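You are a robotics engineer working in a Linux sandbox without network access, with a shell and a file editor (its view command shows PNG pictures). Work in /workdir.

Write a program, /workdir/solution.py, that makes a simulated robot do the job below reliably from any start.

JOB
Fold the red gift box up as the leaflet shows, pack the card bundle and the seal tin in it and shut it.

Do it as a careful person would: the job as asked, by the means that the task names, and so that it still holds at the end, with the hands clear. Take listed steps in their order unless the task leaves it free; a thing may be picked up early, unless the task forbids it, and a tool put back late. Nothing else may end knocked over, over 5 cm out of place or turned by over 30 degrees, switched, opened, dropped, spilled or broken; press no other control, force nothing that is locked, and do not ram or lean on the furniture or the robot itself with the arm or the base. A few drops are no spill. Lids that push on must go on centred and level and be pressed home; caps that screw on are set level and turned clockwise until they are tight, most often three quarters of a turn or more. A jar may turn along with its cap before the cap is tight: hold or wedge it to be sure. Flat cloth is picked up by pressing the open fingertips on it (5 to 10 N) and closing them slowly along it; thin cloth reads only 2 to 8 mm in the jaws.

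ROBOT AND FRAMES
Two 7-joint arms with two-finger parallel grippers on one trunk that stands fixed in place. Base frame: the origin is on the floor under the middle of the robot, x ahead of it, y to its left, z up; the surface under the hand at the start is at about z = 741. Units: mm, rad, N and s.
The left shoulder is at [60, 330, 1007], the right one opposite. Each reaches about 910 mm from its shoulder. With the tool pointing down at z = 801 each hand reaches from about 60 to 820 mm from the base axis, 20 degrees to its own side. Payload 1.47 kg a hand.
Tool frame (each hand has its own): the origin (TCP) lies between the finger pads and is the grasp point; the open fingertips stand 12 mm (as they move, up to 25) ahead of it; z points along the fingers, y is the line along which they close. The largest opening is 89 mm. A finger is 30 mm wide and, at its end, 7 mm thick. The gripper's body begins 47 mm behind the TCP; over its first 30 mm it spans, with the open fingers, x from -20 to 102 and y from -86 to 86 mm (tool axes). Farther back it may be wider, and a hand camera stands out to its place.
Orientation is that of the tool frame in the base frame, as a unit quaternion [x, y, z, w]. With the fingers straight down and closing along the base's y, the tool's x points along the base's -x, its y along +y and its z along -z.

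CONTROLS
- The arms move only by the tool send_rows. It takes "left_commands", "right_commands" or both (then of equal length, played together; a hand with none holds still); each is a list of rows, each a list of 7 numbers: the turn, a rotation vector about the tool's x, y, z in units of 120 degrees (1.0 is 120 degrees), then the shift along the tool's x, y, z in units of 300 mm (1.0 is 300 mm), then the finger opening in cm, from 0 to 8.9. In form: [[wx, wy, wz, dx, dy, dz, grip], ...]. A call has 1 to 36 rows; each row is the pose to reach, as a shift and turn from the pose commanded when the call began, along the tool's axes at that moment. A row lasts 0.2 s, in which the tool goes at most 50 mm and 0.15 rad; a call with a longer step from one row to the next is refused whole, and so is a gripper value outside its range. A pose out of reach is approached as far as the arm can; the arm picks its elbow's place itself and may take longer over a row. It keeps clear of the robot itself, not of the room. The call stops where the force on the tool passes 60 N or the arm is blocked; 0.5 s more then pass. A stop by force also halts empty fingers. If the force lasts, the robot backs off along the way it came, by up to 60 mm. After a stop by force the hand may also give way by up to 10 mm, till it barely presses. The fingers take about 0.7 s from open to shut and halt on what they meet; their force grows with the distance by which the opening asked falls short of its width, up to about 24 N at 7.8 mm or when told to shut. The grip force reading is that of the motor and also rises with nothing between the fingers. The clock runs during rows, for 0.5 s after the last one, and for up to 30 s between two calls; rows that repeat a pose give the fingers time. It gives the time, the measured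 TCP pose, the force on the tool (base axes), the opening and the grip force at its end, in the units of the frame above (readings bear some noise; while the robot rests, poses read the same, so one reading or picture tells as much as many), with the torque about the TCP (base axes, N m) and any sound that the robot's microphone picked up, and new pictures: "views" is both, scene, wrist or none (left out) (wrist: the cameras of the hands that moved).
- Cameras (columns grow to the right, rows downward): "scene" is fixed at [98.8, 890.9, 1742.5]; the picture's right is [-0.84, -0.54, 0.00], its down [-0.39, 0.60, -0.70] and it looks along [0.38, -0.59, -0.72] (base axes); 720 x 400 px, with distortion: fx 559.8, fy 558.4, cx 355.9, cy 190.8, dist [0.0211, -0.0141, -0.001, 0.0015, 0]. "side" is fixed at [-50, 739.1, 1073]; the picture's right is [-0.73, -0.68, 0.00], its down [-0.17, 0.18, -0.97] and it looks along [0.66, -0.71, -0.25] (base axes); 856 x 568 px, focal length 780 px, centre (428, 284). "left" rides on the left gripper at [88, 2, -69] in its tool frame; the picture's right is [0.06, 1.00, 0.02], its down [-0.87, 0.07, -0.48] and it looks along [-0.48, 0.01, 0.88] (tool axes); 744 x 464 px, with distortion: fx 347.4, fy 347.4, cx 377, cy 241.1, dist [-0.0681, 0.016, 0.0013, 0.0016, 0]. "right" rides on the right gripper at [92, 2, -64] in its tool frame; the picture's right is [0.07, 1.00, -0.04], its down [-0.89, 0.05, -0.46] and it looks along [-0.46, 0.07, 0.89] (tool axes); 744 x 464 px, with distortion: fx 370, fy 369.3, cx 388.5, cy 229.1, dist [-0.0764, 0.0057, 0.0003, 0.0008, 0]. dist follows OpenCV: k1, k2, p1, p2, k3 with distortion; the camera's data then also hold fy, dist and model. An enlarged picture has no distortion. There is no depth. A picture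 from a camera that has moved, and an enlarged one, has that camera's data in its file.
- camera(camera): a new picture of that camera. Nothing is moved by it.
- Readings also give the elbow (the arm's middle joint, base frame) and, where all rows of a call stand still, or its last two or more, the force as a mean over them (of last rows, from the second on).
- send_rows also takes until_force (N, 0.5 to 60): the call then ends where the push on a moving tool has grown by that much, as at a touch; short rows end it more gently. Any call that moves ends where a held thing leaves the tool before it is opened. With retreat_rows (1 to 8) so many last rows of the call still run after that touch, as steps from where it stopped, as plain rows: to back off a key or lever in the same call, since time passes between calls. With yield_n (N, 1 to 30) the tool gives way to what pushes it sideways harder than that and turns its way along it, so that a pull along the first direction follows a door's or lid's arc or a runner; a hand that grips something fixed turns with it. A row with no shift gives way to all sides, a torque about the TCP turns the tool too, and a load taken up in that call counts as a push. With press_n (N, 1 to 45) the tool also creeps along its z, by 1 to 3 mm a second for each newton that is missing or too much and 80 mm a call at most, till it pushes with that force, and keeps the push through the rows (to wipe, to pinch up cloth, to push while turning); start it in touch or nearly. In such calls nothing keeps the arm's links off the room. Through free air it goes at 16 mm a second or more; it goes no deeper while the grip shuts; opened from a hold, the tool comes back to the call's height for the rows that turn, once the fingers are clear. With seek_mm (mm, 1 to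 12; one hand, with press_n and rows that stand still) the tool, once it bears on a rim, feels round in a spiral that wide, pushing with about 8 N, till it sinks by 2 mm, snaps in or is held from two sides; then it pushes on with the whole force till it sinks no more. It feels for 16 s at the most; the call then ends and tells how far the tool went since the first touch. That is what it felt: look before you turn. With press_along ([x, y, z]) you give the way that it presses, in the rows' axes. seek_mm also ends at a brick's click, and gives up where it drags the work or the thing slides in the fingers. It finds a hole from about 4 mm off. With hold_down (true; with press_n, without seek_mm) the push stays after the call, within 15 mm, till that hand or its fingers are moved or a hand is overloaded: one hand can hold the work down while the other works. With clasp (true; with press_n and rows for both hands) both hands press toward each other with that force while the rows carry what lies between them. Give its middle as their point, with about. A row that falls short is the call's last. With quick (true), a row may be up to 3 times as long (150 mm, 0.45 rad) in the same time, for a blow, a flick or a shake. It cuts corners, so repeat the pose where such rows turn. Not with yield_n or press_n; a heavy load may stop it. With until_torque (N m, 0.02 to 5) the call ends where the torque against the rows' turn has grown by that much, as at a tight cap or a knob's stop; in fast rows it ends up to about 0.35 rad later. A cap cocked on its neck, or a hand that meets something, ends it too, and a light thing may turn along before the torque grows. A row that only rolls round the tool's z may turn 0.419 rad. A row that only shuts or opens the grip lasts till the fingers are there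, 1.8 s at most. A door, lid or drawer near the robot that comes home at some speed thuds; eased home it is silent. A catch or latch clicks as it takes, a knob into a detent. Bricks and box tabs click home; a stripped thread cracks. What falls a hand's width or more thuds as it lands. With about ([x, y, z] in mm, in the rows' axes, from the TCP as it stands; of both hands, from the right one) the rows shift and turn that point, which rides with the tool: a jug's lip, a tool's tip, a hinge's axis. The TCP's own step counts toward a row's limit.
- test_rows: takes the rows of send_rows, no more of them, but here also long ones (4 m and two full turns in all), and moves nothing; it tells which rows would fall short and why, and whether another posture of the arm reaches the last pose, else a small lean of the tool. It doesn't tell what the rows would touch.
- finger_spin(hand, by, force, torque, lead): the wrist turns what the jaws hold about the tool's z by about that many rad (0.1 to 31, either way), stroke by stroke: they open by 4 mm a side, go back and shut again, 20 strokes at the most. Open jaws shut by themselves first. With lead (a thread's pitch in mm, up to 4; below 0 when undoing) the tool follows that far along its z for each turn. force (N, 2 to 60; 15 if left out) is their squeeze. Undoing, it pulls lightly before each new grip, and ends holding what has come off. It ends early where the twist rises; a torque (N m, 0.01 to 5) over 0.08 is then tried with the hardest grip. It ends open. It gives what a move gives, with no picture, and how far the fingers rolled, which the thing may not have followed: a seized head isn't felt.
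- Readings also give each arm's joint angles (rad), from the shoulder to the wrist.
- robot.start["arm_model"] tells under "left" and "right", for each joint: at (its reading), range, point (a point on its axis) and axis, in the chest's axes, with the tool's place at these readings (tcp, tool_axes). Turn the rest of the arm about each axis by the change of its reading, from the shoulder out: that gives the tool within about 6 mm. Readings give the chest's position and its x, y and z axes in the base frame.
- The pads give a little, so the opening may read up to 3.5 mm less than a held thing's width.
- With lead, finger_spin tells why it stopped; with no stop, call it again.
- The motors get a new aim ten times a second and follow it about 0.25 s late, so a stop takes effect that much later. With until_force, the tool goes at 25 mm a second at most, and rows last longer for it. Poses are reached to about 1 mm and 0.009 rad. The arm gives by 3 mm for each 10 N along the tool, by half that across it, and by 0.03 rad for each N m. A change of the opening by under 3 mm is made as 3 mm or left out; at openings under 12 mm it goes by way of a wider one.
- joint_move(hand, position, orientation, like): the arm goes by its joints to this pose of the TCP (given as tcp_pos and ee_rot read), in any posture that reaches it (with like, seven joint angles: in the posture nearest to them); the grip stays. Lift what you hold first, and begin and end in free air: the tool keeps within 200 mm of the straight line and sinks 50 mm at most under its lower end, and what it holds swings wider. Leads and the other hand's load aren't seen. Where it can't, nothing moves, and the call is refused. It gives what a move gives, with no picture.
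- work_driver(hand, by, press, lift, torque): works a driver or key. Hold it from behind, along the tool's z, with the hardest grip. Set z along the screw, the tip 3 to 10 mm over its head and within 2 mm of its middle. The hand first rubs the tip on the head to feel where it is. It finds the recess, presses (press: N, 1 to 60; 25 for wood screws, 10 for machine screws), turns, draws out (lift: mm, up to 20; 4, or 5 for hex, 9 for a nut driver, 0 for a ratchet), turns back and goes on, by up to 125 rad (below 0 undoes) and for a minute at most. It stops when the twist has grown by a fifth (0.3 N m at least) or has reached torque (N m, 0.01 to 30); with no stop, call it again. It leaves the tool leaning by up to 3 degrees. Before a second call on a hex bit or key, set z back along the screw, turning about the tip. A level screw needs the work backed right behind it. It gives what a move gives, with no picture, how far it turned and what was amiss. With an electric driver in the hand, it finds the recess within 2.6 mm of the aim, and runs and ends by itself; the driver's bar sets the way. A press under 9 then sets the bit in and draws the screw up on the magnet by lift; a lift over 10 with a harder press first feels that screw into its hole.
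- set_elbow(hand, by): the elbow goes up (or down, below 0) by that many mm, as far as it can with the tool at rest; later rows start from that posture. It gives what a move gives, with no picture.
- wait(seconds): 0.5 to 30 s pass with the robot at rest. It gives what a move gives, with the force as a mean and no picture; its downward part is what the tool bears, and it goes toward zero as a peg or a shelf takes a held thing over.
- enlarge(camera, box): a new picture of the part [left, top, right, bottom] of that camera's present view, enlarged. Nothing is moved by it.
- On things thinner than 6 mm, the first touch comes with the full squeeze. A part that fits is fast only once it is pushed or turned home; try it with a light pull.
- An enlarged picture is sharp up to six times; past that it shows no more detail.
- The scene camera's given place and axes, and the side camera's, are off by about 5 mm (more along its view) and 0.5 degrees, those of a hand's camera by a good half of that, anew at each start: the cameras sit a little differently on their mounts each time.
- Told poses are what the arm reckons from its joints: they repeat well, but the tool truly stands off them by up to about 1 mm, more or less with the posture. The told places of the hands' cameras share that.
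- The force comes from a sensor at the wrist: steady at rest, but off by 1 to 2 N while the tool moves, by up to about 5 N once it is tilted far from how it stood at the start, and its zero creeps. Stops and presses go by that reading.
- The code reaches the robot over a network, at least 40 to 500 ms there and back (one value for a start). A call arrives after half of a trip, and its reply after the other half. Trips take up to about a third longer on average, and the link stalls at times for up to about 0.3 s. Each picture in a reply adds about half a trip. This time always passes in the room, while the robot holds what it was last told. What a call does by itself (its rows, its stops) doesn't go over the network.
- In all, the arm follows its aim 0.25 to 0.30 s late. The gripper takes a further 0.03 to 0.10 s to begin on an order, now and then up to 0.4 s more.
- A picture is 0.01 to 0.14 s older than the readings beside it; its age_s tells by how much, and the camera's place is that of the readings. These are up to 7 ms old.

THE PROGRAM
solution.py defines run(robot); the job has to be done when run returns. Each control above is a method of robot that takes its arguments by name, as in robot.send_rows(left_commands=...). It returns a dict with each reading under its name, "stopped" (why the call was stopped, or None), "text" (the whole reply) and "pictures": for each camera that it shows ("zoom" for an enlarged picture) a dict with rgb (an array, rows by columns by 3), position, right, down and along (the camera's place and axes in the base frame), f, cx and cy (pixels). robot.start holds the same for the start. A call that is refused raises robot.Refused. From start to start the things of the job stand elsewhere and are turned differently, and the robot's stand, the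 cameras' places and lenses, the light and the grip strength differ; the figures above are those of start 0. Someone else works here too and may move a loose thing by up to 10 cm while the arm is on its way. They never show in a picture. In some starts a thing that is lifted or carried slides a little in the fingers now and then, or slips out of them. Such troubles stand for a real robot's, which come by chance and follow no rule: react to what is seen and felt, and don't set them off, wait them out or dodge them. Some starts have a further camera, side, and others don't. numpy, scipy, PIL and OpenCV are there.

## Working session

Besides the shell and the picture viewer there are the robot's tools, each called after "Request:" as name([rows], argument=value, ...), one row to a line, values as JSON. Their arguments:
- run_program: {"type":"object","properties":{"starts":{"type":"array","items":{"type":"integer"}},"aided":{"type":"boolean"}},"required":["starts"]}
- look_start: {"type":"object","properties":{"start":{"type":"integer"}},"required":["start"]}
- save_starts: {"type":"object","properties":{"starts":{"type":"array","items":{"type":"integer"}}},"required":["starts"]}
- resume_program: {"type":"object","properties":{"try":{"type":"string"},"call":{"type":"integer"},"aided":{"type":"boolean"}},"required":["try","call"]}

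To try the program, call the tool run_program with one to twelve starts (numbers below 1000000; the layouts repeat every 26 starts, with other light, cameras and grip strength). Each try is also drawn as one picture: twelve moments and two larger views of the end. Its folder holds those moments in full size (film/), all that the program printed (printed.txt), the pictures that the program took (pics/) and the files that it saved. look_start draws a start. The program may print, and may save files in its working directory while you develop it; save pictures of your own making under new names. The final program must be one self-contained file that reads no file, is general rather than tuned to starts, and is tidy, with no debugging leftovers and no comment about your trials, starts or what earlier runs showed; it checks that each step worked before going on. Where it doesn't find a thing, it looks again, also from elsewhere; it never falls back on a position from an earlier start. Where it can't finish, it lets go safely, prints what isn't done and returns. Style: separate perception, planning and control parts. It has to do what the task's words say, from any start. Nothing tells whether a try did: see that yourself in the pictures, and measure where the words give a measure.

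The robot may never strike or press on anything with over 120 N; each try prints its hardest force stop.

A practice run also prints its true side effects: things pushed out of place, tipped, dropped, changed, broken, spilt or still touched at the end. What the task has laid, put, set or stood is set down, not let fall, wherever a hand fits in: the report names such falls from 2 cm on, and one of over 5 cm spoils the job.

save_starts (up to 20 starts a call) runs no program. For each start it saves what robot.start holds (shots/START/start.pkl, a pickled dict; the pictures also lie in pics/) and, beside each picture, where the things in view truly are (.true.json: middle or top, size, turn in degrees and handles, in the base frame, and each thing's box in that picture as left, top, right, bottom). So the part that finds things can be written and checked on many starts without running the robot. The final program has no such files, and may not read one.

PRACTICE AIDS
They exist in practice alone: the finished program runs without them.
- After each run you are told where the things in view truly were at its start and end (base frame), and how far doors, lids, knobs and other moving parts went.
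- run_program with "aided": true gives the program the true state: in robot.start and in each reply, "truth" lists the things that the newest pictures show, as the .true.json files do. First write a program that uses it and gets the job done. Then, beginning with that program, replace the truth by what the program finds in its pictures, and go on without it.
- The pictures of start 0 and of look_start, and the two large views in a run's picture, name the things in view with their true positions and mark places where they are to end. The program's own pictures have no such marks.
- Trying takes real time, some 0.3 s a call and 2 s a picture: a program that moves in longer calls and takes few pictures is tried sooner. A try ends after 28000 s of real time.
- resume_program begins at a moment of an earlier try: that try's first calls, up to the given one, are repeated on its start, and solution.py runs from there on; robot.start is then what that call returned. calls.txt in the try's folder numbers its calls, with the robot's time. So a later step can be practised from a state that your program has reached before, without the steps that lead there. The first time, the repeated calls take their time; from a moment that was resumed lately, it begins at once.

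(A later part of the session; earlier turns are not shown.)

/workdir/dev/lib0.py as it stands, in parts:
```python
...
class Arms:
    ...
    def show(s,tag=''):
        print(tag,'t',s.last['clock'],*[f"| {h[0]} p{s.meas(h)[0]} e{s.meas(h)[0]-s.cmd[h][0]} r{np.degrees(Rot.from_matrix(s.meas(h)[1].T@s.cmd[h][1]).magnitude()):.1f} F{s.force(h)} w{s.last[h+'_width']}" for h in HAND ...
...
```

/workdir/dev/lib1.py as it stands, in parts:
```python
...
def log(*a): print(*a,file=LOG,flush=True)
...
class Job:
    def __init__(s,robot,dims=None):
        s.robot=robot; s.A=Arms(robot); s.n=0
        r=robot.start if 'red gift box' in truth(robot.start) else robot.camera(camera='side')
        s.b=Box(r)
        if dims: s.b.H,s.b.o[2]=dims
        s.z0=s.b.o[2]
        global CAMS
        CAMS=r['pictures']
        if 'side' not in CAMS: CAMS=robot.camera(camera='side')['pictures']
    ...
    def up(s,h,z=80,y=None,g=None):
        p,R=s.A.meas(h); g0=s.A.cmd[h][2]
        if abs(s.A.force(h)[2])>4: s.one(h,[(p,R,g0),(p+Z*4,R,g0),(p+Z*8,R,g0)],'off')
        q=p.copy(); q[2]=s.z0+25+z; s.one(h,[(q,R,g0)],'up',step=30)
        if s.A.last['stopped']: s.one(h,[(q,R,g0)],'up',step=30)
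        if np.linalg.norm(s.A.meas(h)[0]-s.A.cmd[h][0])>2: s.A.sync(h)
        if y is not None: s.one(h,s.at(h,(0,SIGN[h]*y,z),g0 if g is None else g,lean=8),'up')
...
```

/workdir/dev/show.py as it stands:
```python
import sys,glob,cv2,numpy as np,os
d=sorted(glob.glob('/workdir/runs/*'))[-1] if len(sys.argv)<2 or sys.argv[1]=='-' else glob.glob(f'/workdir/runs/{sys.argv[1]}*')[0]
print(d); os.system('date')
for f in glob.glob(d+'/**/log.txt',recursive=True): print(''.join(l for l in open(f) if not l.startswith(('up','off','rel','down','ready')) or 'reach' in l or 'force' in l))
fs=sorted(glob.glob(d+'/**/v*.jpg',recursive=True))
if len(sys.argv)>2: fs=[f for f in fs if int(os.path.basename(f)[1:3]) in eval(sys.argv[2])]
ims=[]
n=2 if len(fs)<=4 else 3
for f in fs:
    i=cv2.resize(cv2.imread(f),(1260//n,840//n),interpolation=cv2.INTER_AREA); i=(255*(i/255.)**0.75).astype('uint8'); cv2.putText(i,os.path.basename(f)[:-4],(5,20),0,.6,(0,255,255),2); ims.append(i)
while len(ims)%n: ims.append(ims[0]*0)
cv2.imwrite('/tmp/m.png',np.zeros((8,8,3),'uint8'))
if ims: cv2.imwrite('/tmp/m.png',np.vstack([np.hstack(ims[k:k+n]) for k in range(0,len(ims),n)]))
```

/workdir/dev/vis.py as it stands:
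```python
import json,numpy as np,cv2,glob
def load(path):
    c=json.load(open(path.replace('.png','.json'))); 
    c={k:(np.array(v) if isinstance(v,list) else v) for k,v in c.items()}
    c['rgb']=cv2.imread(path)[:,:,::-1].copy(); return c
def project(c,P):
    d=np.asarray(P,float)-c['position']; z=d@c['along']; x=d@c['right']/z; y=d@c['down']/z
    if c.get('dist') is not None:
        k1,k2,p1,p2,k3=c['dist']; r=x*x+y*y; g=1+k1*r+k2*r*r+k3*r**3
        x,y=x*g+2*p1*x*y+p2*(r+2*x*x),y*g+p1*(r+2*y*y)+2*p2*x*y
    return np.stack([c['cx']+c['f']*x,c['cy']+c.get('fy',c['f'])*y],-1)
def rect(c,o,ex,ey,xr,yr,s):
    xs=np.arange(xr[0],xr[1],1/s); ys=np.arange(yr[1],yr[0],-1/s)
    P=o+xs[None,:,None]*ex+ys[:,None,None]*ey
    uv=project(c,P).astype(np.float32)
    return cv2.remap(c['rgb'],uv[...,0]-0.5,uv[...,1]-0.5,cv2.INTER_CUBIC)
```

View /tmp/m.png

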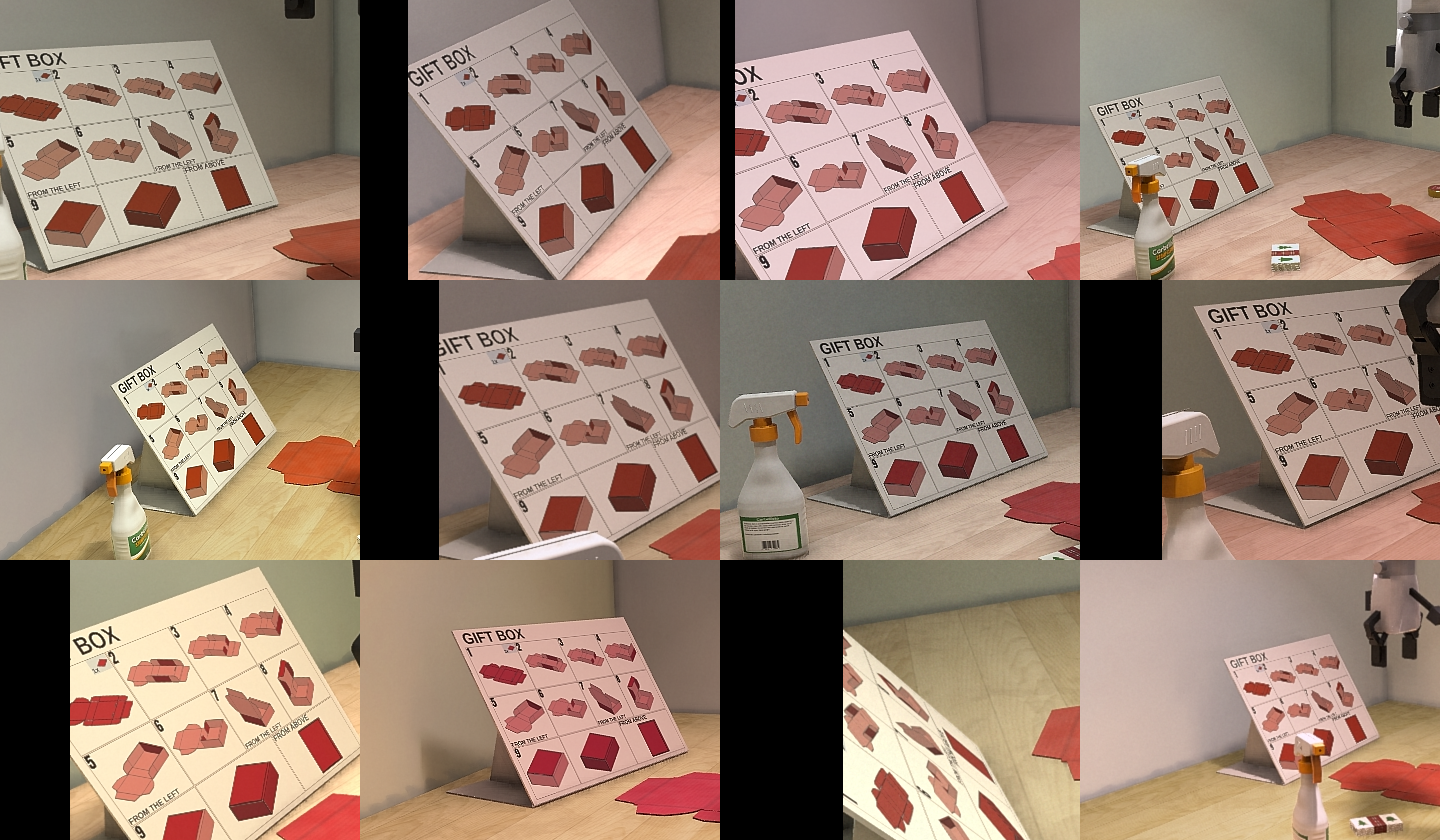

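```bash
cd /workdir; for n in 014 015 016 017 018; do echo == $n; grep -v '^up\|^off\|^down' runs/$n*/log.txt | sed -n '/^roll/,/ front t/p' | cut -c1-125 | head -24; done; sed -n '/def front/,/def ear/p' runs/018*/solution.py | tail -18
```

```text
== 014
roll | l [-59.8  47.1  58.9] F[-0.2  0.3  0.1] w44.0 | r [ 62.3 -45.9   4.6] F[-2.2 -1.  18. ] w41.2
## 4 roll t 161.0 box [459.0, 19.0, 743.0] -106.0 0 bw=0 fw=4 iw=-0 lbe=-7 lfe=78 llw=0 ls=85 l=0 rbe=-10 rfe=77 rlw=0 rs=86 
== 015
roll | l [-53.1  38.9  84. ] F[-0.1  0.2  0. ] w44.5 | r [ 55.8 -47.2   4.5] F[-2.3 -1.3 17.8] w41.5
## 5 roll t 169.6 box [465.0, 19.0, 743.0] -107.0 0 bw=0 fw=11 iw=1 lbe=-7 lfe=75 ls=85 l=0 rbe=-10 rfe=77 rlw=0 rs=80 wt=19
== 016
roll | l [-56.2  47.6  62.9] F[0.5 0.1 6.1] w44.8 | r [ 63.  -45.4   4.7] F[-1.7 -1.3 17.7] w41.5
## 4 roll t 163.4 box [458.0, 18.0, 743.0] -105.0 0 bw=0 fw=93 iw=14 lbe=-7 lfe=107 llw=0 ls=80 l=0 rbe=-10 rfe=107 rlw=0 rs=
== 017
roll | l [-56.2  47.6  62.9] F[0.5 0.1 6.1] w44.8 | r [ 63.  -45.4   4.7] F[-1.7 -1.3 17.7] w41.5
## 4 roll t 163.4 box [458.0, 18.0, 743.0] -105.0 0 bw=0 fw=93 iw=14 lbe=-7 lfe=107 llw=0 ls=80 l=0 rbe=-10 rfe=107 rlw=0 rs=
## 5 down t 167.0 box [458.0, 18.0, 743.0] -105.0 0 bw=-0 fw=90 iw=51 lbe=-7 lfe=90 llw=0 ls=90 l=0 rbe=-10 rfe=90 rlw=0 rs=9
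13 | l [-60.1  47.5  23.8] F[-3.4  2.4 18.2] w21.2 | r [ 63.  -45.4   4.7] F[-1.3 -1.2 17.6] w41.2
## 6 13 t 169.4 box [458.0, 18.0, 743.0] -105.0 0 bw=-0 fw=90 iw=60 lbe=-7 lfe=90 llw=0 ls=90 l=0 rbe=-10 rfe=90 rlw=0 rs=90 
pinch | l [-60.5  47.5  23.4] F[-3.8  3.2 20.2] w19.5 | r [ 63.  -45.4   4.7] F[-1.5 -1.2 17.4] w41.2
## 7 pinch t 171.4 box [458.0, 18.0, 743.0] -105.0 0 bw=-0 fw=90 iw=60 lbe=-7 lfe=90 llw=0 ls=90 l=0 rbe=-10 rfe=90 rlw=0 rs=
open | l [-66.8  48.2  69.4] F[-0.3 -0.5  0.1] w30.0 | r [ 62.8 -45.4   4.7] F[-2.  -0.6 17.3] w41.5
## 8 front t 174.5 box [457.0, 17.0, 743.0] -104.0 0 bw=0 fw=50 iw=33 lbe=-7 lfe=83 llw=0 ls=85 l=0 rbe=-10 rfe=84 rlw=0 rs=8
== 018
roll | l [-56.2  47.7  63. ] F[0.6 0.3 6. ] w44.8 | r [ 62.8 -44.3   4.7] F[-2.2 -0.6 17.8] w41.5
## 4 roll t 163.4 box [457.0, 17.0, 743.0] -105.0 0 bw=0 fw=93 iw=14 lbe=-7 lfe=107 llw=0 ls=80 l=0 rbe=-10 rfe=107 rlw=0 rs=
arc | l [-53.4  47.2  49. ] F[-10.2   6.6  40.6] w28.0 | r [ 62.7 -44.4   4.7] F[-1.8 -0.3 17. ] w41.2
## 5 arc t 167.2 box [458.0, 17.0, 743.0] -105.0 0 bw=0 fw=91 iw=23 lbe=-7 lfe=103 llw=0 ls=88 l=0 rbe=-10 rfe=103 rlw=0 rs=8
straddle | l [-63.7  49.8  39.4] F[-0.3  0.7  1.1] w23.5 | r [-43.3 -43.5  21. ] F[-0.8 -0.7  4.7] w54.5 stopped in row 14 (l
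30 | l [-68.1  48.7  38. ] F[-10.4   2.3   2. ] w24.0 | r [-46.3 -44.5  15.9] F[13.4  0.2 12.7] w49.2
## 6 30 t 176.0 box [467.0, 29.0, 743.0] -94.0 0 bw=0 fw=89 iw=63 lbe=-7 lfe=90 ls=90 l=0 rbe=-10 rfe=90 rlw=0 rs=90 wt=96
free | l [-65.5  47.1  20.3] F[-17.1   1.5   8.3] w40.0 | r [-45.3 -45.7  15.2] F[17.6  4.2  9. ] w49.2
both | l [-71.   46.1  21. ] F[-13.6  -1.3   8.5] w25.2 | r [-54.7 -46.2  15.6] F[15.3  0.3 10.3] w48.0
## 7 14 t 180.3 box [460.0, 30.0, 743.0] -94.0 0 bw=0 fw=89 iw=82 lbe=-7 lfe=90 ls=89 l=-0 rbe=-10 rfe=90 rlw=0 rs=89 wt=84
pinch | l [-71.7  46.3  20.9] F[-13.7   0.7   9.5] w22.5 | r [-55.5 -46.   14.7] F[16.2 -1.1 10.4] w44.5
## 8 pinch t 182.6 box [460.0, 30.0, 743.0] -94.0 0 bw=0 fw=90 iw=97 lbe=-7 lfe=91 ls=89 l=-0 rbe=-10 rfe=90 rlw=0 rs=89 wt=7
open | l [-77.5  46.6  77.5] F[0.  0.3 0. ] w29.5 | r [-59.4 -49.8  69.5] F[ 0.3 -0.1 -0.2] w29.5 stopped in row 6 (right han
## 9 front t 190.1 box [453.0, 27.0, 743.0] -98.0 0 bw=0 fw=51 iw=58 lbe=-7 lfe=83 llw=0 ls=85 l=-0 rbe=-10 rfe=84 rlw=0 rs=8
            path.append(P(x0-38*c-e*n,H+6+38*n-e*c))
        s.one(h,path+[path[-1]],'roll'); T=s.look('roll',refit=False)
        assert T['inner wall']['now']+T['wall top']['now']>45
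        def Q(h,z,g,x=x0-2.5): return s.at(h,(x,SIGN[h]*48,z),g,(-g/2,0,0))
        path=[]
        for a in range(0,61,6):
            c,n=cs(a); gap=6.7+26*c+1.5*n+2.5
            path.append(Q(h,H+1.5-26*n+1.5*c,gap))
        s.one(h,path+[path[-1]],'arc'); s.look('arc',refit=False)
        o=OTHER[h]
        s.up(o,H+12)
        s.one(o,[Q(o,H+12,50,x0-6),Q(o,H+12,50,x0-6),Q(o,6,50,x0-6),Q(o,6,50,x0-6)],'straddle',step=15)
        s.one(o,[Q(o,6,g) for g in (46,42,38,34,30,30,30)],'30'); s.look('30',refit=False)
        s.one(h,[Q(h,H-18,34),Q(h,H-18,34),Q(h,H-18,40,x0-6),Q(h,8,40,x0-6)],'free')
        s.go('both',**{k:[Q(k,8,g) for g in (34,30,26,22,18,14,14)] for k in HANDS}); s.look('14',refit=False)
        s.go('pinch',**{k:[s.at(k,(x0+3.3,SIGN[k]*48,8),0)]*4 for k in HANDS}); s.look('pinch',refit=False)
        s.go('open',**{k:[s.at(k,(x0+3.3,SIGN[k]*48,8),30)]*4+[s.at(k,(x0+3.3,SIGN[k]*48,70),30)] for k in HANDS})
    def ear(s,h,e,top=150):
```

```bash
cd /workdir; python dev/show.py 019 "(1,3,4,5,6,12)" >/dev/null
```

```text
(no output)
```

View /tmp/m.png

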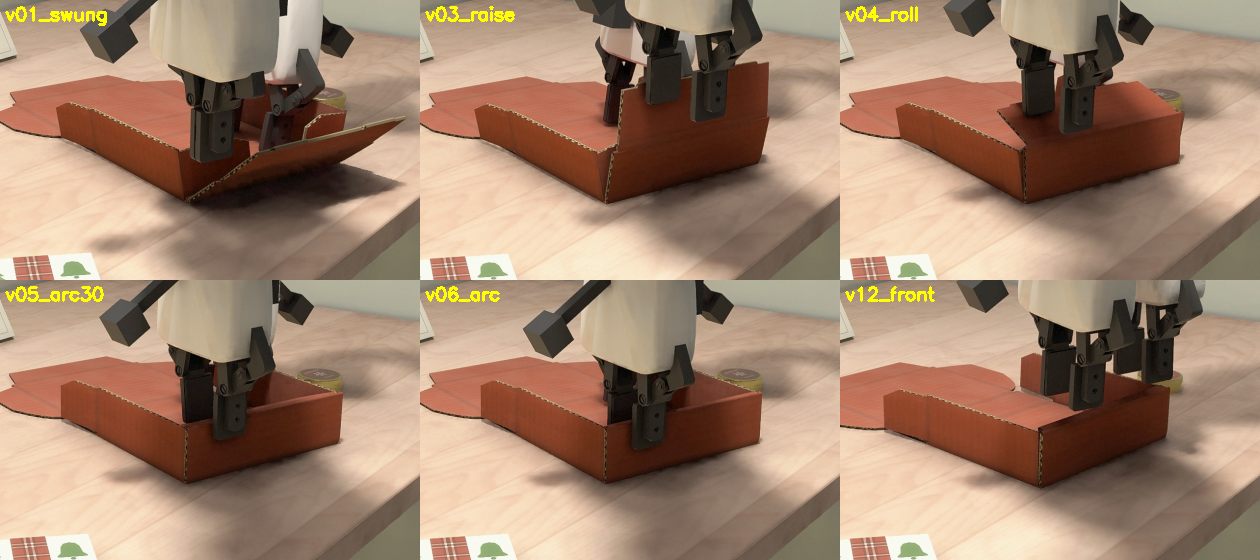

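Request:
save_starts(starts=[26,27,28,29,30,31,32,33,34,35,36,37,38,54,55,59,61,62,63,64])

```text
shots/26: start.pkl, pics/000_scene.true.json, pics/000_right.true.json, pics/000_left.true.json, pics/000_side.true.json
shots/27: start.pkl, pics/000_scene.true.json, pics/000_right.true.json, pics/000_left.true.json, pics/000_side.true.json
shots/28: start.pkl, pics/000_scene.true.json, pics/000_right.true.json, pics/000_left.true.json, pics/000_side.true.json
shots/29: start.pkl, pics/000_scene.true.json, pics/000_right.true.json, pics/000_left.true.json, pics/000_side.true.json
shots/30: start.pkl, pics/000_scene.true.json, pics/000_right.true.json, pics/000_left.true.json, pics/000_side.true.json
shots/31: start.pkl, pics/000_scene.true.json, pics/000_right.true.json, pics/000_left.true.json, pics/000_side.true.json
shots/32: start.pkl, pics/000_scene.true.json, pics/000_right.true.json, pics/000_left.true.json, pics/000_side.true.json
shots/33: start.pkl, pics/000_scene.true.json, pics/000_right.true.json, pics/000_left.true.json, pics/000_side.true.json
shots/34: start.pkl, pics/000_scene.true.json, pics/000_right.true.json, pics/000_left.true.json, pics/000_side.true.json
shots/35: start.pkl, pics/000_scene.true.json, pics/000_right.true.json, pics/000_left.true.json, pics/000_side.true.json
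shots/36: start.pkl, pics/000_scene.true.json, pics/000_right.true.json, pics/000_left.true.json, pics/000_side.true.json
shots/37: start.pkl, pics/000_scene.true.json, pics/000_right.true.json, pics/000_left.true.json, pics/000_side.true.json
shots/38: start.pkl, pics/000_scene.true.json, pics/000_right.true.json, pics/000_left.true.json, pics/000_side.true.json
shots/54: start.pkl, pics/000_scene.true.json, pics/000_right.true.json, pics/000_left.true.json, pics/000_side.true.json
shots/55: start.pkl, pics/000_scene.true.json, pics/000_right.true.json, pics/000_left.true.json, pics/000_side.true.json
shots/59: start.pkl, pics/000_scene.true.json, pics/000_right.true.json, pics/000_left.true.json, pics/000_side.true.json
shots/61: start.pkl, pics/000_scene.true.json, pics/000_right.true.json, pics/000_left.true.json, pics/000_side.true.json
shots/62: start.pkl, pics/000_scene.true.json, pics/000_right.true.json, pics/000_left.true.json, pics/000_side.true.json
shots/63: start.pkl, pics/000_scene.true.json, pics/000_right.true.json, pics/000_left.true.json, pics/000_side.true.json
shots/64: start.pkl, pics/000_scene.true.json, pics/000_right.true.json, pics/000_left.true.json, pics/000_side.true.json
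```

```bash
cd /workdir; cat >> dev/vis.py <<'E'
def things(n):
    T={}
    for f in glob.glob(f'/workdir/shots/{n}/pics/*.true.json'):
        for t in json.load(open(f))['things']: T[t['name'].replace('red gift box ','')]=t
    return T
E
cat > /tmp/o.py <<'E'
import sys; sys.path.insert(0,'dev')
from vis import *
ims=[]
for n,k in ((0,'right'),):
    T=things(n); b=T['red gift box']; a=np.radians(b['yaw']+90); ex=np.array([np.cos(a),np.sin(a),0]); ey=np.cross([0,0,1],ex)
    c=load(f'shots/{n}/pics/000_{k}.png')
    r=rect(c,np.array([*b['centre'][:2],b['foot_top_z'][1]]),ex,ey,(-185,300),(-145,145),3)
    ims.append(r[:,:,::-1])
cv2.imwrite('/tmp/m.png',np.vstack(ims))
E
python /tmp/o.py; ls runs/002*/pics | head -30
```

```text
000_left.json
000_left.png
000_right.json
000_right.png
000_scene.json
000_scene.png
000_side.json
000_side.png
001_zoom.json
001_zoom.png
002_zoom.json
002_zoom.png
003_zoom.json
003_zoom.png
004_zoom.json
004_zoom.png
005_zoom.json
005_zoom.png
006_zoom.json
006_zoom.png
007_zoom.json
007_zoom.png
008_zoom.json
008_zoom.png
```

View /tmp/m.png

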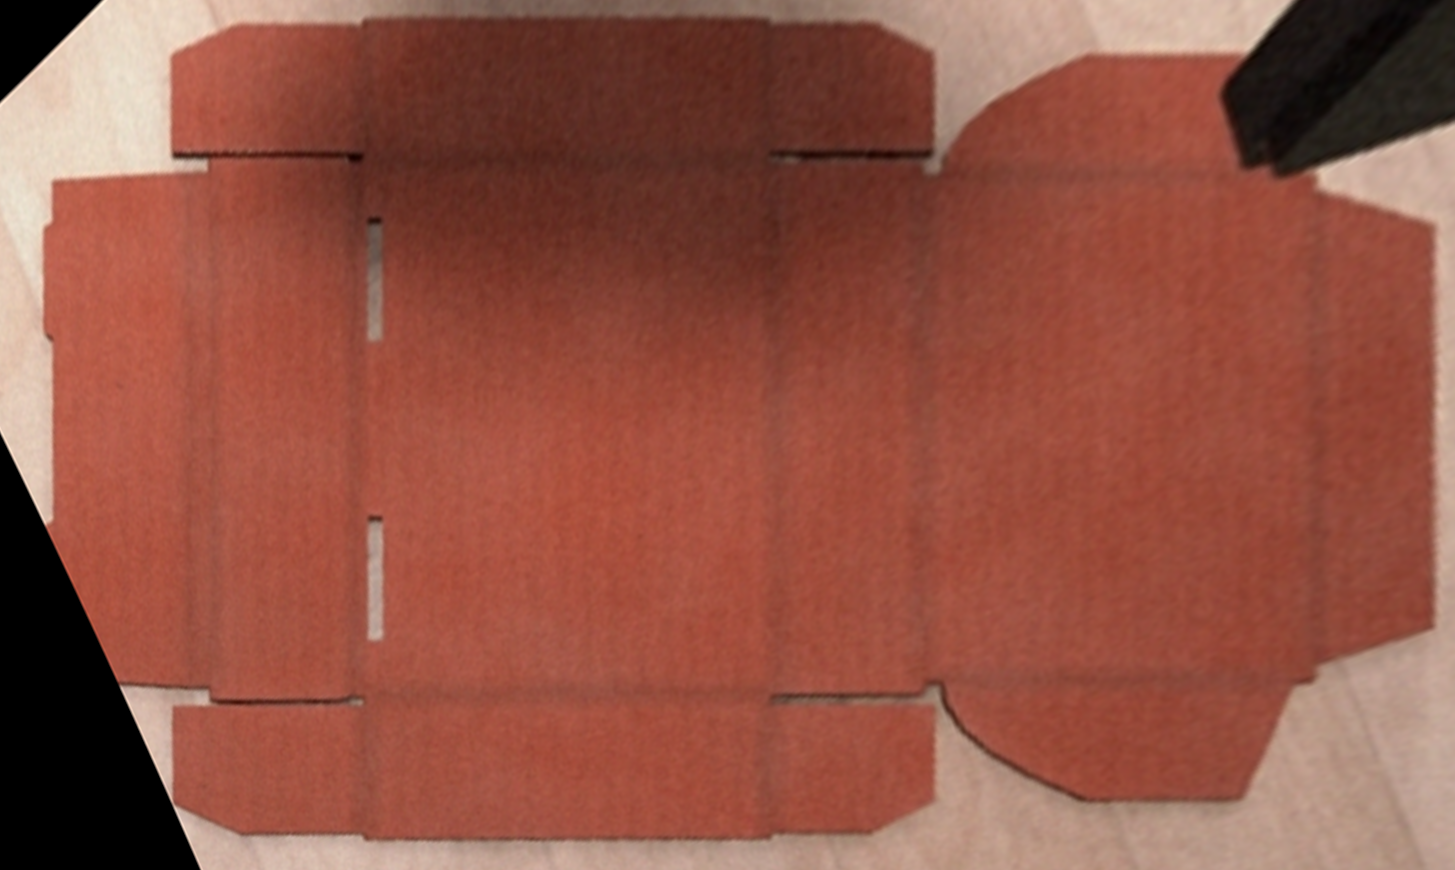

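```bash
cd /workdir; cat > /tmp/t.py <<'E'
import sys,os; sys.path.insert(0,'dev')
from vis import *
for n in sorted(map(int,os.listdir('shots')),key=lambda n:(n%26,n)):
    T=things(n); b=T['red gift box']
    try: H=np.linalg.norm(np.array(T['lid']['pivot'])-T['back wall']['pivot'])
    except KeyError: H=0
    f=lambda t:' '.join(str(int(v)) for v in [*t['centre'][:2],t['yaw'],t['tilt'],*t['size']]) if t else '-'
    print(n,f(b),round(H),'|',f(T.get('card bundle')),'|',f(T.get('seal tin')),'|',[(k,f(T[k])) for k in T if 'size' in T[k] and 'centre' in T[k] and k not in('red gift box','card bundle','seal tin')])
E
python /tmp/t.py
```

```text
0 456 4 -108 0 176 140 3 47 | 396 317 -128 0 87 48 17 | 467 -189 -96 0 48 48 16 | []
26 456 4 -108 0 176 140 3 47 | 396 317 -128 0 87 48 17 | 467 -189 -96 0 48 48 16 | []
1 486 -21 -74 0 177 117 3 45 | 534 280 27 0 86 48 16 | 488 -236 -62 0 46 46 17 | []
27 486 -21 -74 0 177 117 3 45 | 534 280 27 0 86 48 16 | 488 -236 -62 0 46 46 17 | []
2 489 -80 -44 0 163 126 3 44 | 466 249 -122 0 90 50 17 | 559 -235 -93 0 48 48 18 | []
28 489 -80 -44 0 163 126 3 44 | 466 249 -122 0 90 50 17 | 559 -235 -93 0 48 48 18 | []
54 489 -80 -44 0 163 126 3 44 | 466 249 -122 0 90 50 17 | 559 -235 -93 0 48 48 18 | []
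3 579 41 -118 0 157 130 3 0 | 646 281 129 0 93 51 17 | 594 -235 -80 0 53 53 17 | []
29 579 41 -118 0 157 130 3 0 | 646 281 129 0 93 51 17 | 594 -235 -80 0 53 53 17 | [('stamp cleaner bottle', '790 474 -73 0 99 52 225')]
55 579 41 -118 0 157 130 3 51 | 646 281 129 0 93 51 17 | 594 -235 -80 0 53 53 17 | []
4 460 -79 -94 0 176 133 3 0 | 427 248 -49 0 95 53 16 | 384 -285 -55 0 51 51 17 | []
30 460 -79 -94 0 176 133 3 0 | 427 248 -49 0 95 53 16 | 384 -285 -55 0 51 51 17 | []
5 469 -49 -85 0 177 128 3 51 | 485 241 91 0 87 48 16 | 458 -237 -139 0 49 49 16 | [('stamp cleaner bottle', '425 435 -105 0 99 52 225')]
31 469 -49 -85 0 177 128 3 0 | 485 241 91 0 87 48 16 | 458 -237 -139 0 49 49 16 | [('stamp cleaner bottle', '425 435 -105 0 99 52 225')]
6 453 1 -100 0 170 132 3 44 | 483 199 -112 0 90 50 18 | 469 -218 -97 0 53 53 16 | []
32 453 1 -100 0 170 132 3 44 | 483 199 -112 0 90 50 18 | 469 -218 -97 0 53 53 16 | []
7 516 -67 -110 0 167 130 3 50 | 530 267 -38 0 93 52 17 | 475 -246 -116 0 49 49 18 | [('stamp cleaner bottle', '711 351 -76 0 99 52 225')]
33 516 -67 -110 0 167 130 3 0 | 530 267 -38 0 93 52 17 | 475 -246 -116 0 49 49 18 | [('stamp cleaner bottle', '711 351 -76 0 99 52 225')]
59 516 -67 -110 0 167 130 3 50 | 530 267 -38 0 93 52 17 | 475 -246 -116 0 49 49 18 | [('stamp cleaner bottle', '711 351 -76 0 99 52 225')]
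8 483 6 -88 0 158 124 3 0 | 513 234 -112 0 90 50 18 | 455 -260 -99 0 50 50 17 | []
34 483 6 -88 0 158 124 3 0 | 513 234 -112 0 90 50 18 | 455 -260 -99 0 50 50 17 | []
9 446 96 -92 0 173 125 3 48 | 398 282 -15 0 83 46 16 | 447 -181 -108 0 48 48 18 | []
35 446 96 -92 0 173 125 3 0 | 398 282 -15 0 83 46 16 | 447 -181 -108 0 48 48 18 | []
61 446 96 -92 0 173 125 3 48 | 398 282 -15 0 83 46 16 | 447 -181 -108 0 48 48 18 | []
10 508 -7 -108 0 151 130 3 47 | 453 230 31 0 95 53 18 | 542 -244 -104 0 50 50 18 | []
36 508 -7 -108 0 151 130 3 47 | 453 230 31 0 95 53 18 | 542 -244 -104 0 50 50 18 | []
62 508 -7 -108 0 151 130 3 47 | 453 230 31 0 95 53 18 | 542 -244 -104 0 50 50 18 | []
11 431 -42 -79 0 162 132 3 0 | 421 241 -126 0 89 50 16 | 400 -225 -58 0 52 52 16 | [('stamp cleaner bottle', '416 426 -29 0 99 52 225')]
37 431 -42 -79 0 162 132 3 0 | 421 241 -126 0 89 50 16 | 400 -225 -58 0 52 52 16 | [('stamp cleaner bottle', '416 426 -29 0 99 52 225')]
63 431 -42 -79 0 162 132 3 44 | 421 241 -126 0 89 50 16 | 400 -225 -58 0 52 52 16 | [('stamp cleaner bottle', '416 426 -29 0 99 52 225')]
12 495 -60 -73 0 149 124 3 0 | 505 219 116 0 93 52 16 | 523 -220 -116 0 49 49 18 | []
38 495 -60 -73 0 149 124 3 45 | 505 219 116 0 93 52 16 | 523 -220 -116 0 49 49 18 | []
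64 495 -60 -73 0 149 124 3 45 | 505 219 116 0 93 52 16 | 523 -220 -116 0 49 49 18 | []
```

```bash
mkdir -p /workdir/src; cd /workdir; cat > src/a_common.py <<'E'
"""Folds a roll-end gift box from its flat blank, packs a card bundle and a tin, and shuts it.

Parts: geometry, the carton's model, perception, planning, control, and the job's steps.
Lengths are in mm, forces in N and angles in degrees. The carton's frame has its origin on the
table under the middle of the bottom panel, x toward the lid, y to the left and z up.
"""
from collections import namedtuple
from itertools import product

import cv2
import numpy as np
from scipy.optimize import least_squares
from scipy.spatial.transform import Rotation

# ---------------------------------------------------------------------------- geometry

X, Y, Z = np.eye(3)
HANDS = ('left', 'right')
SIGN = {'left': 1, 'right': -1}
OTHER = {'left': 'right', 'right': 'left'}
DOWN = np.diag([-1.0, 1.0, -1.0])
PAD_HALF_WIDTH = 15.3
PAD_THICKNESS = 5.8
ROUGH_TABLE_HEIGHT = 741.0


class Failure(Exception):
    """A step did not have its effect."""


def turn(axis, degrees):
    return cv2.Rodrigues(np.asarray(axis, float) * np.radians(degrees))[0]


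def cos_sin(degrees):
    return np.cos(np.radians(degrees)), np.sin(np.radians(degrees))


def wrap(degrees, period=360):
    return (degrees + period / 2) % period - period / 2


def tip_length(opening):
    """How far the fingertips stand ahead of the TCP; the jaws swing on 55 mm links."""
    return np.sqrt(55 ** 2 - (opening / 2 - 9.04) ** 2) - 29.74


# ---------------------------------------------------------------------------- the carton

CARD = 3.0
RIM = 6.7
POSE = ('x', 'y', 'yaw')
SIZES = ('W', 'D', 'H', 'front_ear', 'back_ear', 'wing', 'tuck', 'lid_gap')


class Carton(dict):
    """Pose, sizes and crease angles (under the panels' names) of the carton."""

    __getattr__ = dict.__getitem__

    @classmethod
    def blank(cls, x, y, z, yaw):
        carton = cls(x=x, y=y, z=z, yaw=yaw, W=165.0, D=130.0, H=47.0,
                     front_ear=58.0, back_ear=50.0, wing=39.0, tuck=39.0, lid_gap=9.6)
        carton.update({name: 0.0 for name in carton.pattern()})
        return carton

    def but(self, changes):
        return Carton(self, **changes)

    @property
    def origin(self):
        return np.array([self.x, self.y, self.z])

    @property
    def axes(self):
        return turn(Z, self.yaw)

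    @property
    def lid_length(self):
        return self.D - self.lid_gap

    def to_base(self, points):
        return self.origin + np.asarray(points, float) @ self.axes.T

    def from_base(self, points):
        return (np.asarray(points, float) - self.origin) @ self.axes

    def pattern(self):
        """For each panel: its parent, a point on its crease, its way out and its flat outline."""
        w, d, h = self.W / 2, self.D / 2, self.H
        rim, hem = -d - h - RIM, -d - 2 * h - RIM + CARD
        lid, tuck = d + h, d + h + self.lid_length
        post = d - 3.3

        def both(*half):
            return [*half, *[(x, -y) for x, y in half[::-1]]]

        panels = {
            'bottom': (None, (0, 0), X, both((-d, w), (d, w))),
            'front wall': ('bottom', (-d, 0), -X, both((-d - h, w + 1), (-d, w + 1))),
            'wall top': ('front wall', (-d - h, 0), -X, both((rim, w - 4), (-d - h, w - 4))),
            'inner wall': ('wall top', (rim, 0), -X, both(
                (hem, .35 * w), (hem - CARD, .36 * w), (hem - CARD, .75 * w), (hem, .76 * w),
                (hem, w - 7), (rim, w - 4))),
            'back wall': ('bottom', (d, 0), X, both((d, w), (lid, w))),
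            'lid': ('back wall', (lid, 0), X, both((lid, w - 4.5), (tuck, w - 4.5))),
            'lid flap': ('lid', (tuck, 0), X, both((tuck, w - 9.5), (tuck + self.tuck, w - 21))),
        }
        for hand, k in SIGN.items():
            side, top, out = f'{hand} side', w + h - 1.5, w - 4.5
            outlines = {
                side: ('bottom', (0, w), Y * k, [(-post, w), (-post, top), (post, top), (post, w)]),
                f'{hand} lid wing': ('lid', (0, out), Y * k, [
                    (lid + 5, out), (lid + 11, out + .33 * self.wing),
                    (lid + 21, out + .6 * self.wing), (lid + .27 * self.D, out + .82 * self.wing),
                    (lid + .39 * self.D, out + self.wing), (tuck - 24, out + self.wing),
                    (tuck - 7, out)])}
            for end, e, length in (('front', -1, self.front_ear), ('back', 1, self.back_ear)):
                outlines[f'{hand} {end} ear'] = (side, (e * post, 0), X * e, [
                    (e * post, w + 3), (e * post, top - 2), (e * (post + .65 * length), top - 2),
                    (e * (post + length), top - 12), (e * (post + length), w + 3)])
            for name, (parent, (x, y), way, outline) in outlines.items():
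                panels[name] = (parent, (x, k * y), way, [(x, k * y) for x, y in outline])
        return panels

    def panels(self):
        """For each panel: its corners at mid-thickness and its normal, in the base frame."""
        frames, result = {None: (self.axes, self.origin + Z * CARD / 2)}, {}
        for name, (parent, crease, way, outline) in self.pattern().items():
            axes, shift = frames[parent]
            folded = axes @ turn((way[1], -way[0], 0), self[name]) if self[name] else axes
            frames[name] = folded, shift + (axes - folded)[:, :2] @ crease
            result[name] = np.array(outline) @ folded[:, :2].T + frames[name][1], folded[:, 2]
        return result

    def corners(self):
        return np.vstack([corners for corners, _ in self.panels().values()])


E
cat > src/b_vision.py <<'E'
# ---------------------------------------------------------------------------- perception

def sample(image, pixels, border=0):
    """Bilinear values at pixel places; the first pixel's middle is (0.5, 0.5)."""
    grid = (np.atleast_3d(pixels) if pixels.ndim == 3 else pixels[:, None]).astype(np.float32) - .5
    values = cv2.remap(image, grid, None, cv2.INTER_LINEAR, borderValue=border)
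    return values if pixels.ndim == 3 else values[:, 0]


def fill(image, pixels, value):
    cv2.fillPoly(image, [np.int32(np.clip(pixels - .5, -4000, 4000) * 16)], value, shift=4)


class View:
    """A hand camera's picture, with the places that the hands hide and each pixel's redness."""

    def __init__(self, reply, hand):
        self.hand, self.data = hand, reply['pictures'][hand]
        self.told_axes = np.array([self.data[k] for k in ('right', 'down', 'along')], float).T
        self.mount(np.zeros(6))
        self.rgb = cv2.GaussianBlur(np.asarray(self.data['rgb'], np.float32), (0, 0), .7)
        self.redness = np.log((self.rgb[..., 0] + 6) / (self.rgb[..., 1] + 6))
        self.clear = np.ones(self.redness.shape, np.float32)
        for owner in HANDS:
            self._hide_hand(reply, owner)
        self.red = None

    def mount(self, error):
        """Corrects the told place by a shift and a turn, both in the camera's axes."""
        self.position = np.asarray(self.data['position'], float) + self.told_axes @ error[:3]
        self.axes = self.told_axes @ turn(error[3:], 1)

    def project(self, points):
        local = (points - self.position) @ self.axes
        depth = np.maximum(local[..., 2], 1)
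        x, y = local[..., 0] / depth, local[..., 1] / depth
        k1, k2, p1, p2, k3 = self.data.get('dist', np.zeros(5))
        r = np.minimum(x * x + y * y, 3)
        gain = 1 + r * (k1 + r * (k2 + r * k3)) + np.clip(2 * (p1 * y + p2 * x), -.1, .1)
        return np.stack([self.data['cx'] + self.data['f'] * (x * gain + p2 * r),
                         self.data['cy'] + self.data.get('fy', self.data['f']) * (y * gain + p1 * r)], -1)

    def _hide_hand(self, reply, hand):
        half, tip = reply[f'{hand}_width'] / 2, tip_length(reply[f'{hand}_width'])
        blocks = [((-44, 44), (-58, 58), (70, 330))]
        for k in (1, -1):
            blocks += [((-20, 20), (k * (half - 5), k * (half + 18)), (-4, 50)),
                       ((-22, 22), (k * (half - 8), k * (half + 50)), (36, 80))]
        if hand != self.hand:
            blocks.append(((-62, 112), (-28, 28), (78, 150)))
        axes = Rotation.from_quat(reply[f'{hand}_ee_rot']).as_matrix()
        for block in blocks:
            grid = np.array(list(product(*[np.linspace(*span, 5) for span in block])))
            points = (grid * [1, 1, -1] + Z * tip) @ axes.T + reply[f'{hand}_tcp_pos']
            points = points[(points - self.position) @ self.axes[:, 2] > 10]
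            if len(points) > 2:
                fill(self.clear, cv2.convexHull(np.float32(self.project(points)))[:, 0], 0)

    def from_above(self, middle, reach, pitch):
        """The points of a level square grid, their pixel places, and which of them show."""
        steps = np.arange(-reach, reach + .1, pitch)
        points = middle + steps[None, :, None] * X + steps[:, None, None] * Y
        pixels = self.project(points)
        return points, pixels, sample(self.clear, pixels) > .99

    def learn_colours(self, middle):
        """Splits the pixels into card (+1) and table (-1) by the redness near a point."""
        _, pixels, shown = self.from_above(middle, 260, 4)
        values = sample(self.redness, pixels)[shown] if shown.sum() > 500 else self.redness.ravel()
        table = np.percentile(values, 35)
        limit = table + .2
        for _ in range(5):
            card = np.median(np.append(values[values > limit], limit))
            limit = table + np.clip(.45 * (card - table), .14, .4)
        self.contrast = limit - table
        self.red = np.clip((self.redness - limit) / (.5 * self.contrast), -1, 1) * self.clear

    def faces(self, carton):
        """For each panel, the corners of the face that is turned to the camera."""
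        return [corners + normal * np.sign((self.position - corners[0]) @ normal) * CARD / 2
                for corners, normal in carton.panels().values()]

    def outlines(self, carton):
        faces = self.faces(carton)
        return np.split(self.project(np.vstack(faces)), np.cumsum([len(f) for f in faces])[:-1])

    def silhouette(self, carton):
        mask = np.zeros(self.red.shape, np.uint8)
        for outline in self.outlines(carton):
            fill(mask, outline, 1)
        return mask

    def match_edges(self, carton, reach):
        """Pairs points of the model's silhouette with the picture's nearest edges of red."""
        ends, shares, normals, first = [], [], [], 0
        outlines = self.outlines(carton)
        for outline in outlines:
            sense = np.sign(cv2.contourArea(np.float32(outline), True))
            for i, edge in enumerate(np.roll(outline, -1, 0) - outline):
                length = np.hypot(*edge)
                for along in np.arange(4, min(length, 900) - 3, 5):
                    ends.append((first + i, first + (i + 1) % len(outline)))
                    shares.append((1 - along / length, along / length))
                    normals.append(sense * np.array([edge[1], -edge[0]]) / length)
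            first += len(outline)
        ends, shares, normals = np.array(ends), np.array(shares), np.array(normals)
        places = (np.vstack(outlines)[ends] * shares[..., None]).sum(1)

        def across(image, offsets):
            return sample(image, places[:, None] + normals[:, None] * np.asarray(offsets)[..., None])

        drawn = across(self.silhouette(carton), [-3, 3, 6, 8])
        usable = (drawn[:, 0] > 0) & (drawn[:, 1:].max(1) == 0)
        usable &= across(self.clear, [-reach - 3, 0, reach + 3]).min(1) > .99
        offsets = np.arange(-reach, reach + .1, .5)
        step = across(self.red, offsets - 2.5) - across(self.red, offsets + 2.5)
        slope = across(self.redness, offsets - 1) - across(self.redness, offsets + 1)
        best = np.argmax(step + .3 * slope / self.contrast - .3 * abs(offsets) / reach, 1)
        found = usable & (step[np.arange(len(best)), best] > .7)
        excess = across(self.rgb, offsets[best, None] + np.linspace(-3, 3, 13))
        excess = excess[..., 0] - excess[..., 1] * (excess[:, -1:, 0] + 1) / (excess[:, -1:, 1] + 1)
        cover = np.clip(excess / np.maximum(excess[:, :1], 1), 0, 1)
        shift = offsets[best] + (cover[:, 1:] + cover[:, :-1]).sum(1) / 4 - 3
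        targets = (places * normals).sum(1) + shift
        return Edges(ends[found], shares[found], normals[found], targets[found], usable.sum())

    def misfit(self, corners, normals, edges):
        """Signed pixel distances of the model's silhouette points from their matched edges."""
        facing = np.sign(((self.position - corners) * normals).sum(1))[:, None]
        points = ((corners + normals * facing * CARD / 2)[edges.ends] * edges.shares[..., None]).sum(1)
        return (self.project(points) * edges.normals).sum(1) - edges.targets


Edges = namedtuple('Edges', 'ends shares normals targets expected')


def overlap(carton, views):
    """Red pixels less other pixels within the model's silhouettes."""
    total = 0.0
    for view in views:
        mask = view.silhouette(carton)
        total += cv2.mean(view.red, mask)[0] * cv2.countNonZero(mask)
    return total


def climb(score, start, steps, halvings):
    """Pattern search for the values that give the highest score."""
    best, top = np.array(start, float), score(np.array(start, float))
    for level in range(halvings + 1):
        moves = np.vstack([np.diag(steps), -np.diag(steps)]) / 2 ** level
        for _ in range(12):
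            before = top
            for move in moves:
                value = score(best + move)
                if value > top:
                    best, top = best + move, value
            if top == before:
                break
    return best, top


def fit_area(carton, views, steps, halvings=3):
    """Rough fit of the values named in steps, by the overlap of silhouettes."""
    def changed(values):
        return carton.but(dict(zip(steps, values)))

    return changed(climb(lambda values: overlap(changed(values), views),
                         [carton[k] for k in steps], list(steps.values()), halvings)[0])


def fit_edges(carton, views, spreads, mounts=None, reaches=(10, 5, 3)):
    """Fine fit of the values named in spreads and, if given, of the cameras' mounts (in place).

    Returns the carton and the share of its visible outline that lies on edges in the pictures.
    """
    names = list(spreads)
    prior = np.array([carton[k] for k in names] + [0] * (12 if mounts else 0), float)
    spread = np.array(list(spreads.values()) + [3, 3, 3, .3, .3, .3] * (2 if mounts else 0), float)
    values = np.concatenate([prior[:len(names)], *(mounts.values() if mounts else [])])

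    def adopt(values):
        if mounts:
            mounts.update(zip(mounts, values[len(names):].reshape(2, 6).copy()))
            for view in views:
                view.mount(mounts[view.hand])
        return carton.but(dict(zip(names, values)))

    def misfits(values):
        panels = adopt(values).panels().values()
        corners = np.vstack([c for c, _ in panels])
        normals = np.repeat([n for _, n in panels], [len(c) for c, _ in panels], 0)
        return np.concatenate([v.misfit(corners, normals, e) for v, e in zip(views, matches)])

    def residuals(values):
        errors = misfits(values)
        return np.append(.5 * errors / np.sqrt(1 + (3 * errors / reach) ** 2), (values - prior) / spread)

    for reach in reaches:
        current = adopt(values)
        matches = [view.match_edges(current, reach) for view in views]
        values = least_squares(residuals, values, x_scale=spread, max_nfev=8).x
    share = (abs(misfits(values)) < 2).sum() / max(30, sum(e.expected for e in matches))
    return adopt(values), share


def find_blank(views):
    """Finds the flat blank among the large red patches on the table, or gives None."""
    middle = np.array([520, 0, ROUGH_TABLE_HEIGHT])
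    votes = 0
    for view in views:
        view.learn_colours(middle)
        points, pixels, _ = view.from_above(middle, 420, 3)
        votes = votes + sample(view.red, pixels)
    red = cv2.morphologyEx(np.uint8(votes > 0), cv2.MORPH_OPEN, np.ones((7, 7), np.uint8))
    count, labels, stats, _ = cv2.connectedComponentsWithStats(red)
    if count < 2 or stats[1:, cv2.CC_STAT_AREA].max() * 9 < 30000:
        return None
    patch = points[labels == 1 + np.argmax(stats[1:, cv2.CC_STAT_AREA])]
    guesses = [Carton.blank(*(patch.mean(0) - turn(Z, yaw) @ X * 45), yaw)
               for yaw in range(-180, 180, 15)]
    steps = dict(x=16, y=16, yaw=8, W=12, D=8, H=4)
    spreads = dict(x=30, y=30, z=8, yaw=10, W=15, D=10, H=5, front_ear=8, back_ear=8, wing=4, tuck=4)
    fits = [fit_edges(fit_area(guess, views, steps, 2), views, spreads)
            for guess in sorted(guesses, key=lambda g: -overlap(g, views))[:4]]
    carton, share = max(fits, key=lambda fit: fit[1])
    return carton if share > .3 else None


E
cat > dev/tv.py <<'E'
import sys,os,pickle,time; sys.path.insert(0,'/workdir/dev')
from vis import things
for f in ('a_common','b_vision'): exec(open(f'/workdir/src/{f}.py').read())
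np.set_printoptions(precision=1,suppress=True,linewidth=200)
def overlay(v,c):
    i=np.uint8(v.rgb[:,:,::-1]).copy(); i[v.clear<.5]=i[v.clear<.5]//2+np.uint8([60,0,0])
    for o in v.outlines(c): cv2.polylines(i,[np.int32((o-.5)*16)],True,(0,255,0),1,cv2.LINE_AA,4)
    return i
def montage(ims,n,w=1488):
    h=int(w/n*ims[0].shape[0]/ims[0].shape[1]); ims=[cv2.resize(i,(w//n,h),interpolation=cv2.INTER_AREA) for i in ims]
    while len(ims)%n: ims.append(ims[0]*0)
    cv2.imwrite('/tmp/m.png',np.vstack([np.hstack(ims[k:k+n]) for k in range(0,len(ims),n)]))
if __name__=='__main__':
  ims=[]; R=[]
  for n in sorted(map(int,os.listdir('shots')),key=lambda n:(n%26,n)):
    S=pickle.load(open(f'shots/{n}/start.pkl','rb')); b=things(n)['red gift box']; t=time.time()
    V=[View(S,h) for h in HANDS]; c=find_blank(V)
    if c is None: print(n,'none'); continue
    M={h:np.zeros(6) for h in HANDS}; z=c.z; c['z']=b['foot_top_z'][0]
    c,sh=fit_edges(c,V,dict(x=30,y=30,yaw=10,**{k:10 for k in SIZES}),M)
    print(n,np.array([c.x-b['centre'][0],c.y-b['centre'][1],z-c.z,c.yaw-b['yaw']-90,c.W-b['size'][0],c.D-b['size'][1]]),np.array([c[k] for k in SIZES]),round(sh,2),round(time.time()-t,1))
    R.append([c[k] for k in SIZES])
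    if n in(7,12): ims+=[overlay(v,c) for v in V]
  montage(ims,2); np.save('/tmp/R.npy',R)
E
python dev/tv.py
```

```text
0 [ 4.3 -1.3  2.3  0.   2.6  1.4] [178.6 141.4  47.9  63.6  54.4  38.5  39.   11.6] 1.0 1.3
26 [ 0.3  1.4 -0.1  0.1  3.3  2.2] [179.3 142.2  48.4  64.2  54.9  38.9  39.6  11.2] 1.0 1.2
1 [1.5 3.2 0.7 0.  0.8 0.7] [177.8 117.7  44.7  63.4  50.8  35.1  34.1  10.2] 1.0 1.2
27 [ 1.9  1.9  2.9 -0.1  2.3  1.8] [179.3 118.8  45.2  64.   51.7  35.4  35.9  10.5] 1.0 1.1
2 [ 2.5  1.3 -7.6 -0.5  2.8  1.1] [165.8 127.1  44.4  59.9  50.9  34.9  34.4  10. ] 1.0 1.2
28 [ 1.8  2.1  3.2 -0.   3.   1.8] [166.  127.8  44.3  59.5  50.9  34.7  34.5  10.6] 1.0 1.2
54 [ 2.5 -3.3 -4.1 -0.4  2.6  0.6] [165.6 126.6  44.3  59.6  51.7  34.7  34.9   9.7] 1.0 1.3
3 [ 0.  -0.6  7.7 -0.4  2.8  2.3] [159.8 132.3  50.6  57.7  56.8  41.1  40.4  12.2] 1.0 1.2
29 [ 0.8 -0.6 -6.6 -0.3  2.4  0.3] [159.4 130.3  50.2  57.4  57.3  40.7  40.8  10. ] 1.0 1.2
55 [-2.7  5.3 -1.1 -0.5  6.2  4. ] [163.2 134.   51.   57.5  51.2  41.3  40.9  12.5] 0.98 1.0
4 [ 2.   1.1 -2.7  0.2  1.6  1. ] [177.6 134.   49.1  62.8  55.9  39.3  39.2  10.9] 1.0 1.2
30 [ 1.   0.3 -2.7  0.3  4.2  1.8] [180.2 134.8  48.4  64.3  54.5  38.7  38.7  12. ] 1.0 1.2
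5 [ 0.7  1.1  2.1 -0.   1.7  1.4] [178.7 129.4  51.7  64.3  58.1  42.3  42.4  11.2] 1.0 1.4
31 [ 1.2  1.4 -1.1  0.1  2.4  1.9] [179.4 129.9  51.9  63.7  58.1  42.4  41.8  11.6] 1.0 1.5
6 [ 0.1  3.9 -2.  -0.3  2.8  1.5] [172.8 133.5  44.2  61.5  50.9  34.5  34.1  10.7] 1.0 1.2
32 [-0.2  3.1 -5.6 -0.2  2.2  0.4] [172.2 132.4  44.1  61.6  50.8  34.6  34.8  10.4] 1.0 1.2
7 [ 0.8  2.3 -2.3 -0.2  3.1  2.4] [170.1 132.4  50.3  61.   56.5  40.7  41.2  12.2] 1.0 1.3
33 [ 2.9  1.7 -0.2 -0.3  3.2  3.3] [170.2 133.3  50.4  60.6  56.6  41.2  41.3  12.6] 1.0 1.1
59 [-0.6  0.8 -8.7 -0.1  1.4  1.1] [168.4 131.1  49.8  60.4  56.2  40.8  40.9  11.5] 1.0 1.3
8 [ 2.   2.   0.2 -0.2  2.1  1.7] [160.1 125.7  44.9  56.9  51.5  35.3  34.9  11.1] 1.0 1.2
34 [ 0.2  2.8 -1.1 -0.1  2.4  1.7] [160.4 125.7  44.8  57.3  51.   35.3  35.   11.5] 1.0 1.3
9 [ 1.1 -1.5 -8.   0.2  1.7 -0.1] [174.7 124.9  48.9  62.7  54.9  39.3  39.   10.4] 1.0 1.1
35 [ 2.9  2.  -1.   0.6  2.6  1.8] [175.6 126.8  49.1  61.9  55.   39.5  39.   12.4] 1.0 1.3
61 [ 0.2 -0.8 -4.2  0.4  2.1  0.9] [175.1 125.9  48.9  62.6  54.8  39.4  39.2  11.7] 1.0 1.1
10 [ 1.  -1.   3.  -0.4  4.3  3.2] [155.3 133.2  48.6  56.1  54.2  38.8  39.9  11.8] 1.0 1.2
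36 [ 0.8 -1.  -8.1  0.   2.2  0.4] [153.2 130.4  47.8  55.4  54.1  38.4  38.2  11.5] 1.0 1.3
62 [ 3.5 -2.5 -1.1 -0.3  3.7  2.6] [154.7 132.6  48.5  56.1  54.6  39.   40.   11.3] 1.0 1.3
11 [-0.2  4.  -1.8  0.3  3.7  1.9] [165.7 133.9  44.1  59.3  50.8  34.5  35.1  10.5] 1.0 1.2
37 [ 2.  -0.1  1.9  0.3  0.3 -1.5] [162.3 130.5  45.   59.8  52.4  35.5  34.1   7.3] 1.0 1.3
63 [ 2.8  1.7  7.4  0.3  0.9 -2.3] [162.9 129.7  44.6  58.   51.7  34.9  34.1   7.5] 1.0 1.5
12 [ 0.3  0.7 -4.5 -0.6  3.4  2.1] [152.4 126.1  44.7  54.2  51.3  35.3  36.   10.3] 1.0 1.3
38 [-1.5  3.8  1.4 -0.5  3.7  1.5] [152.7 125.5  45.6  56.1  52.5  35.9  35.2   9.8] 1.0 1.2
64 [-1.4  2.3  1.1 -0.4  2.6  0.7] [151.6 124.7  44.6  54.4  51.4  34.8  35.   10.1] 1.0 1.1
```

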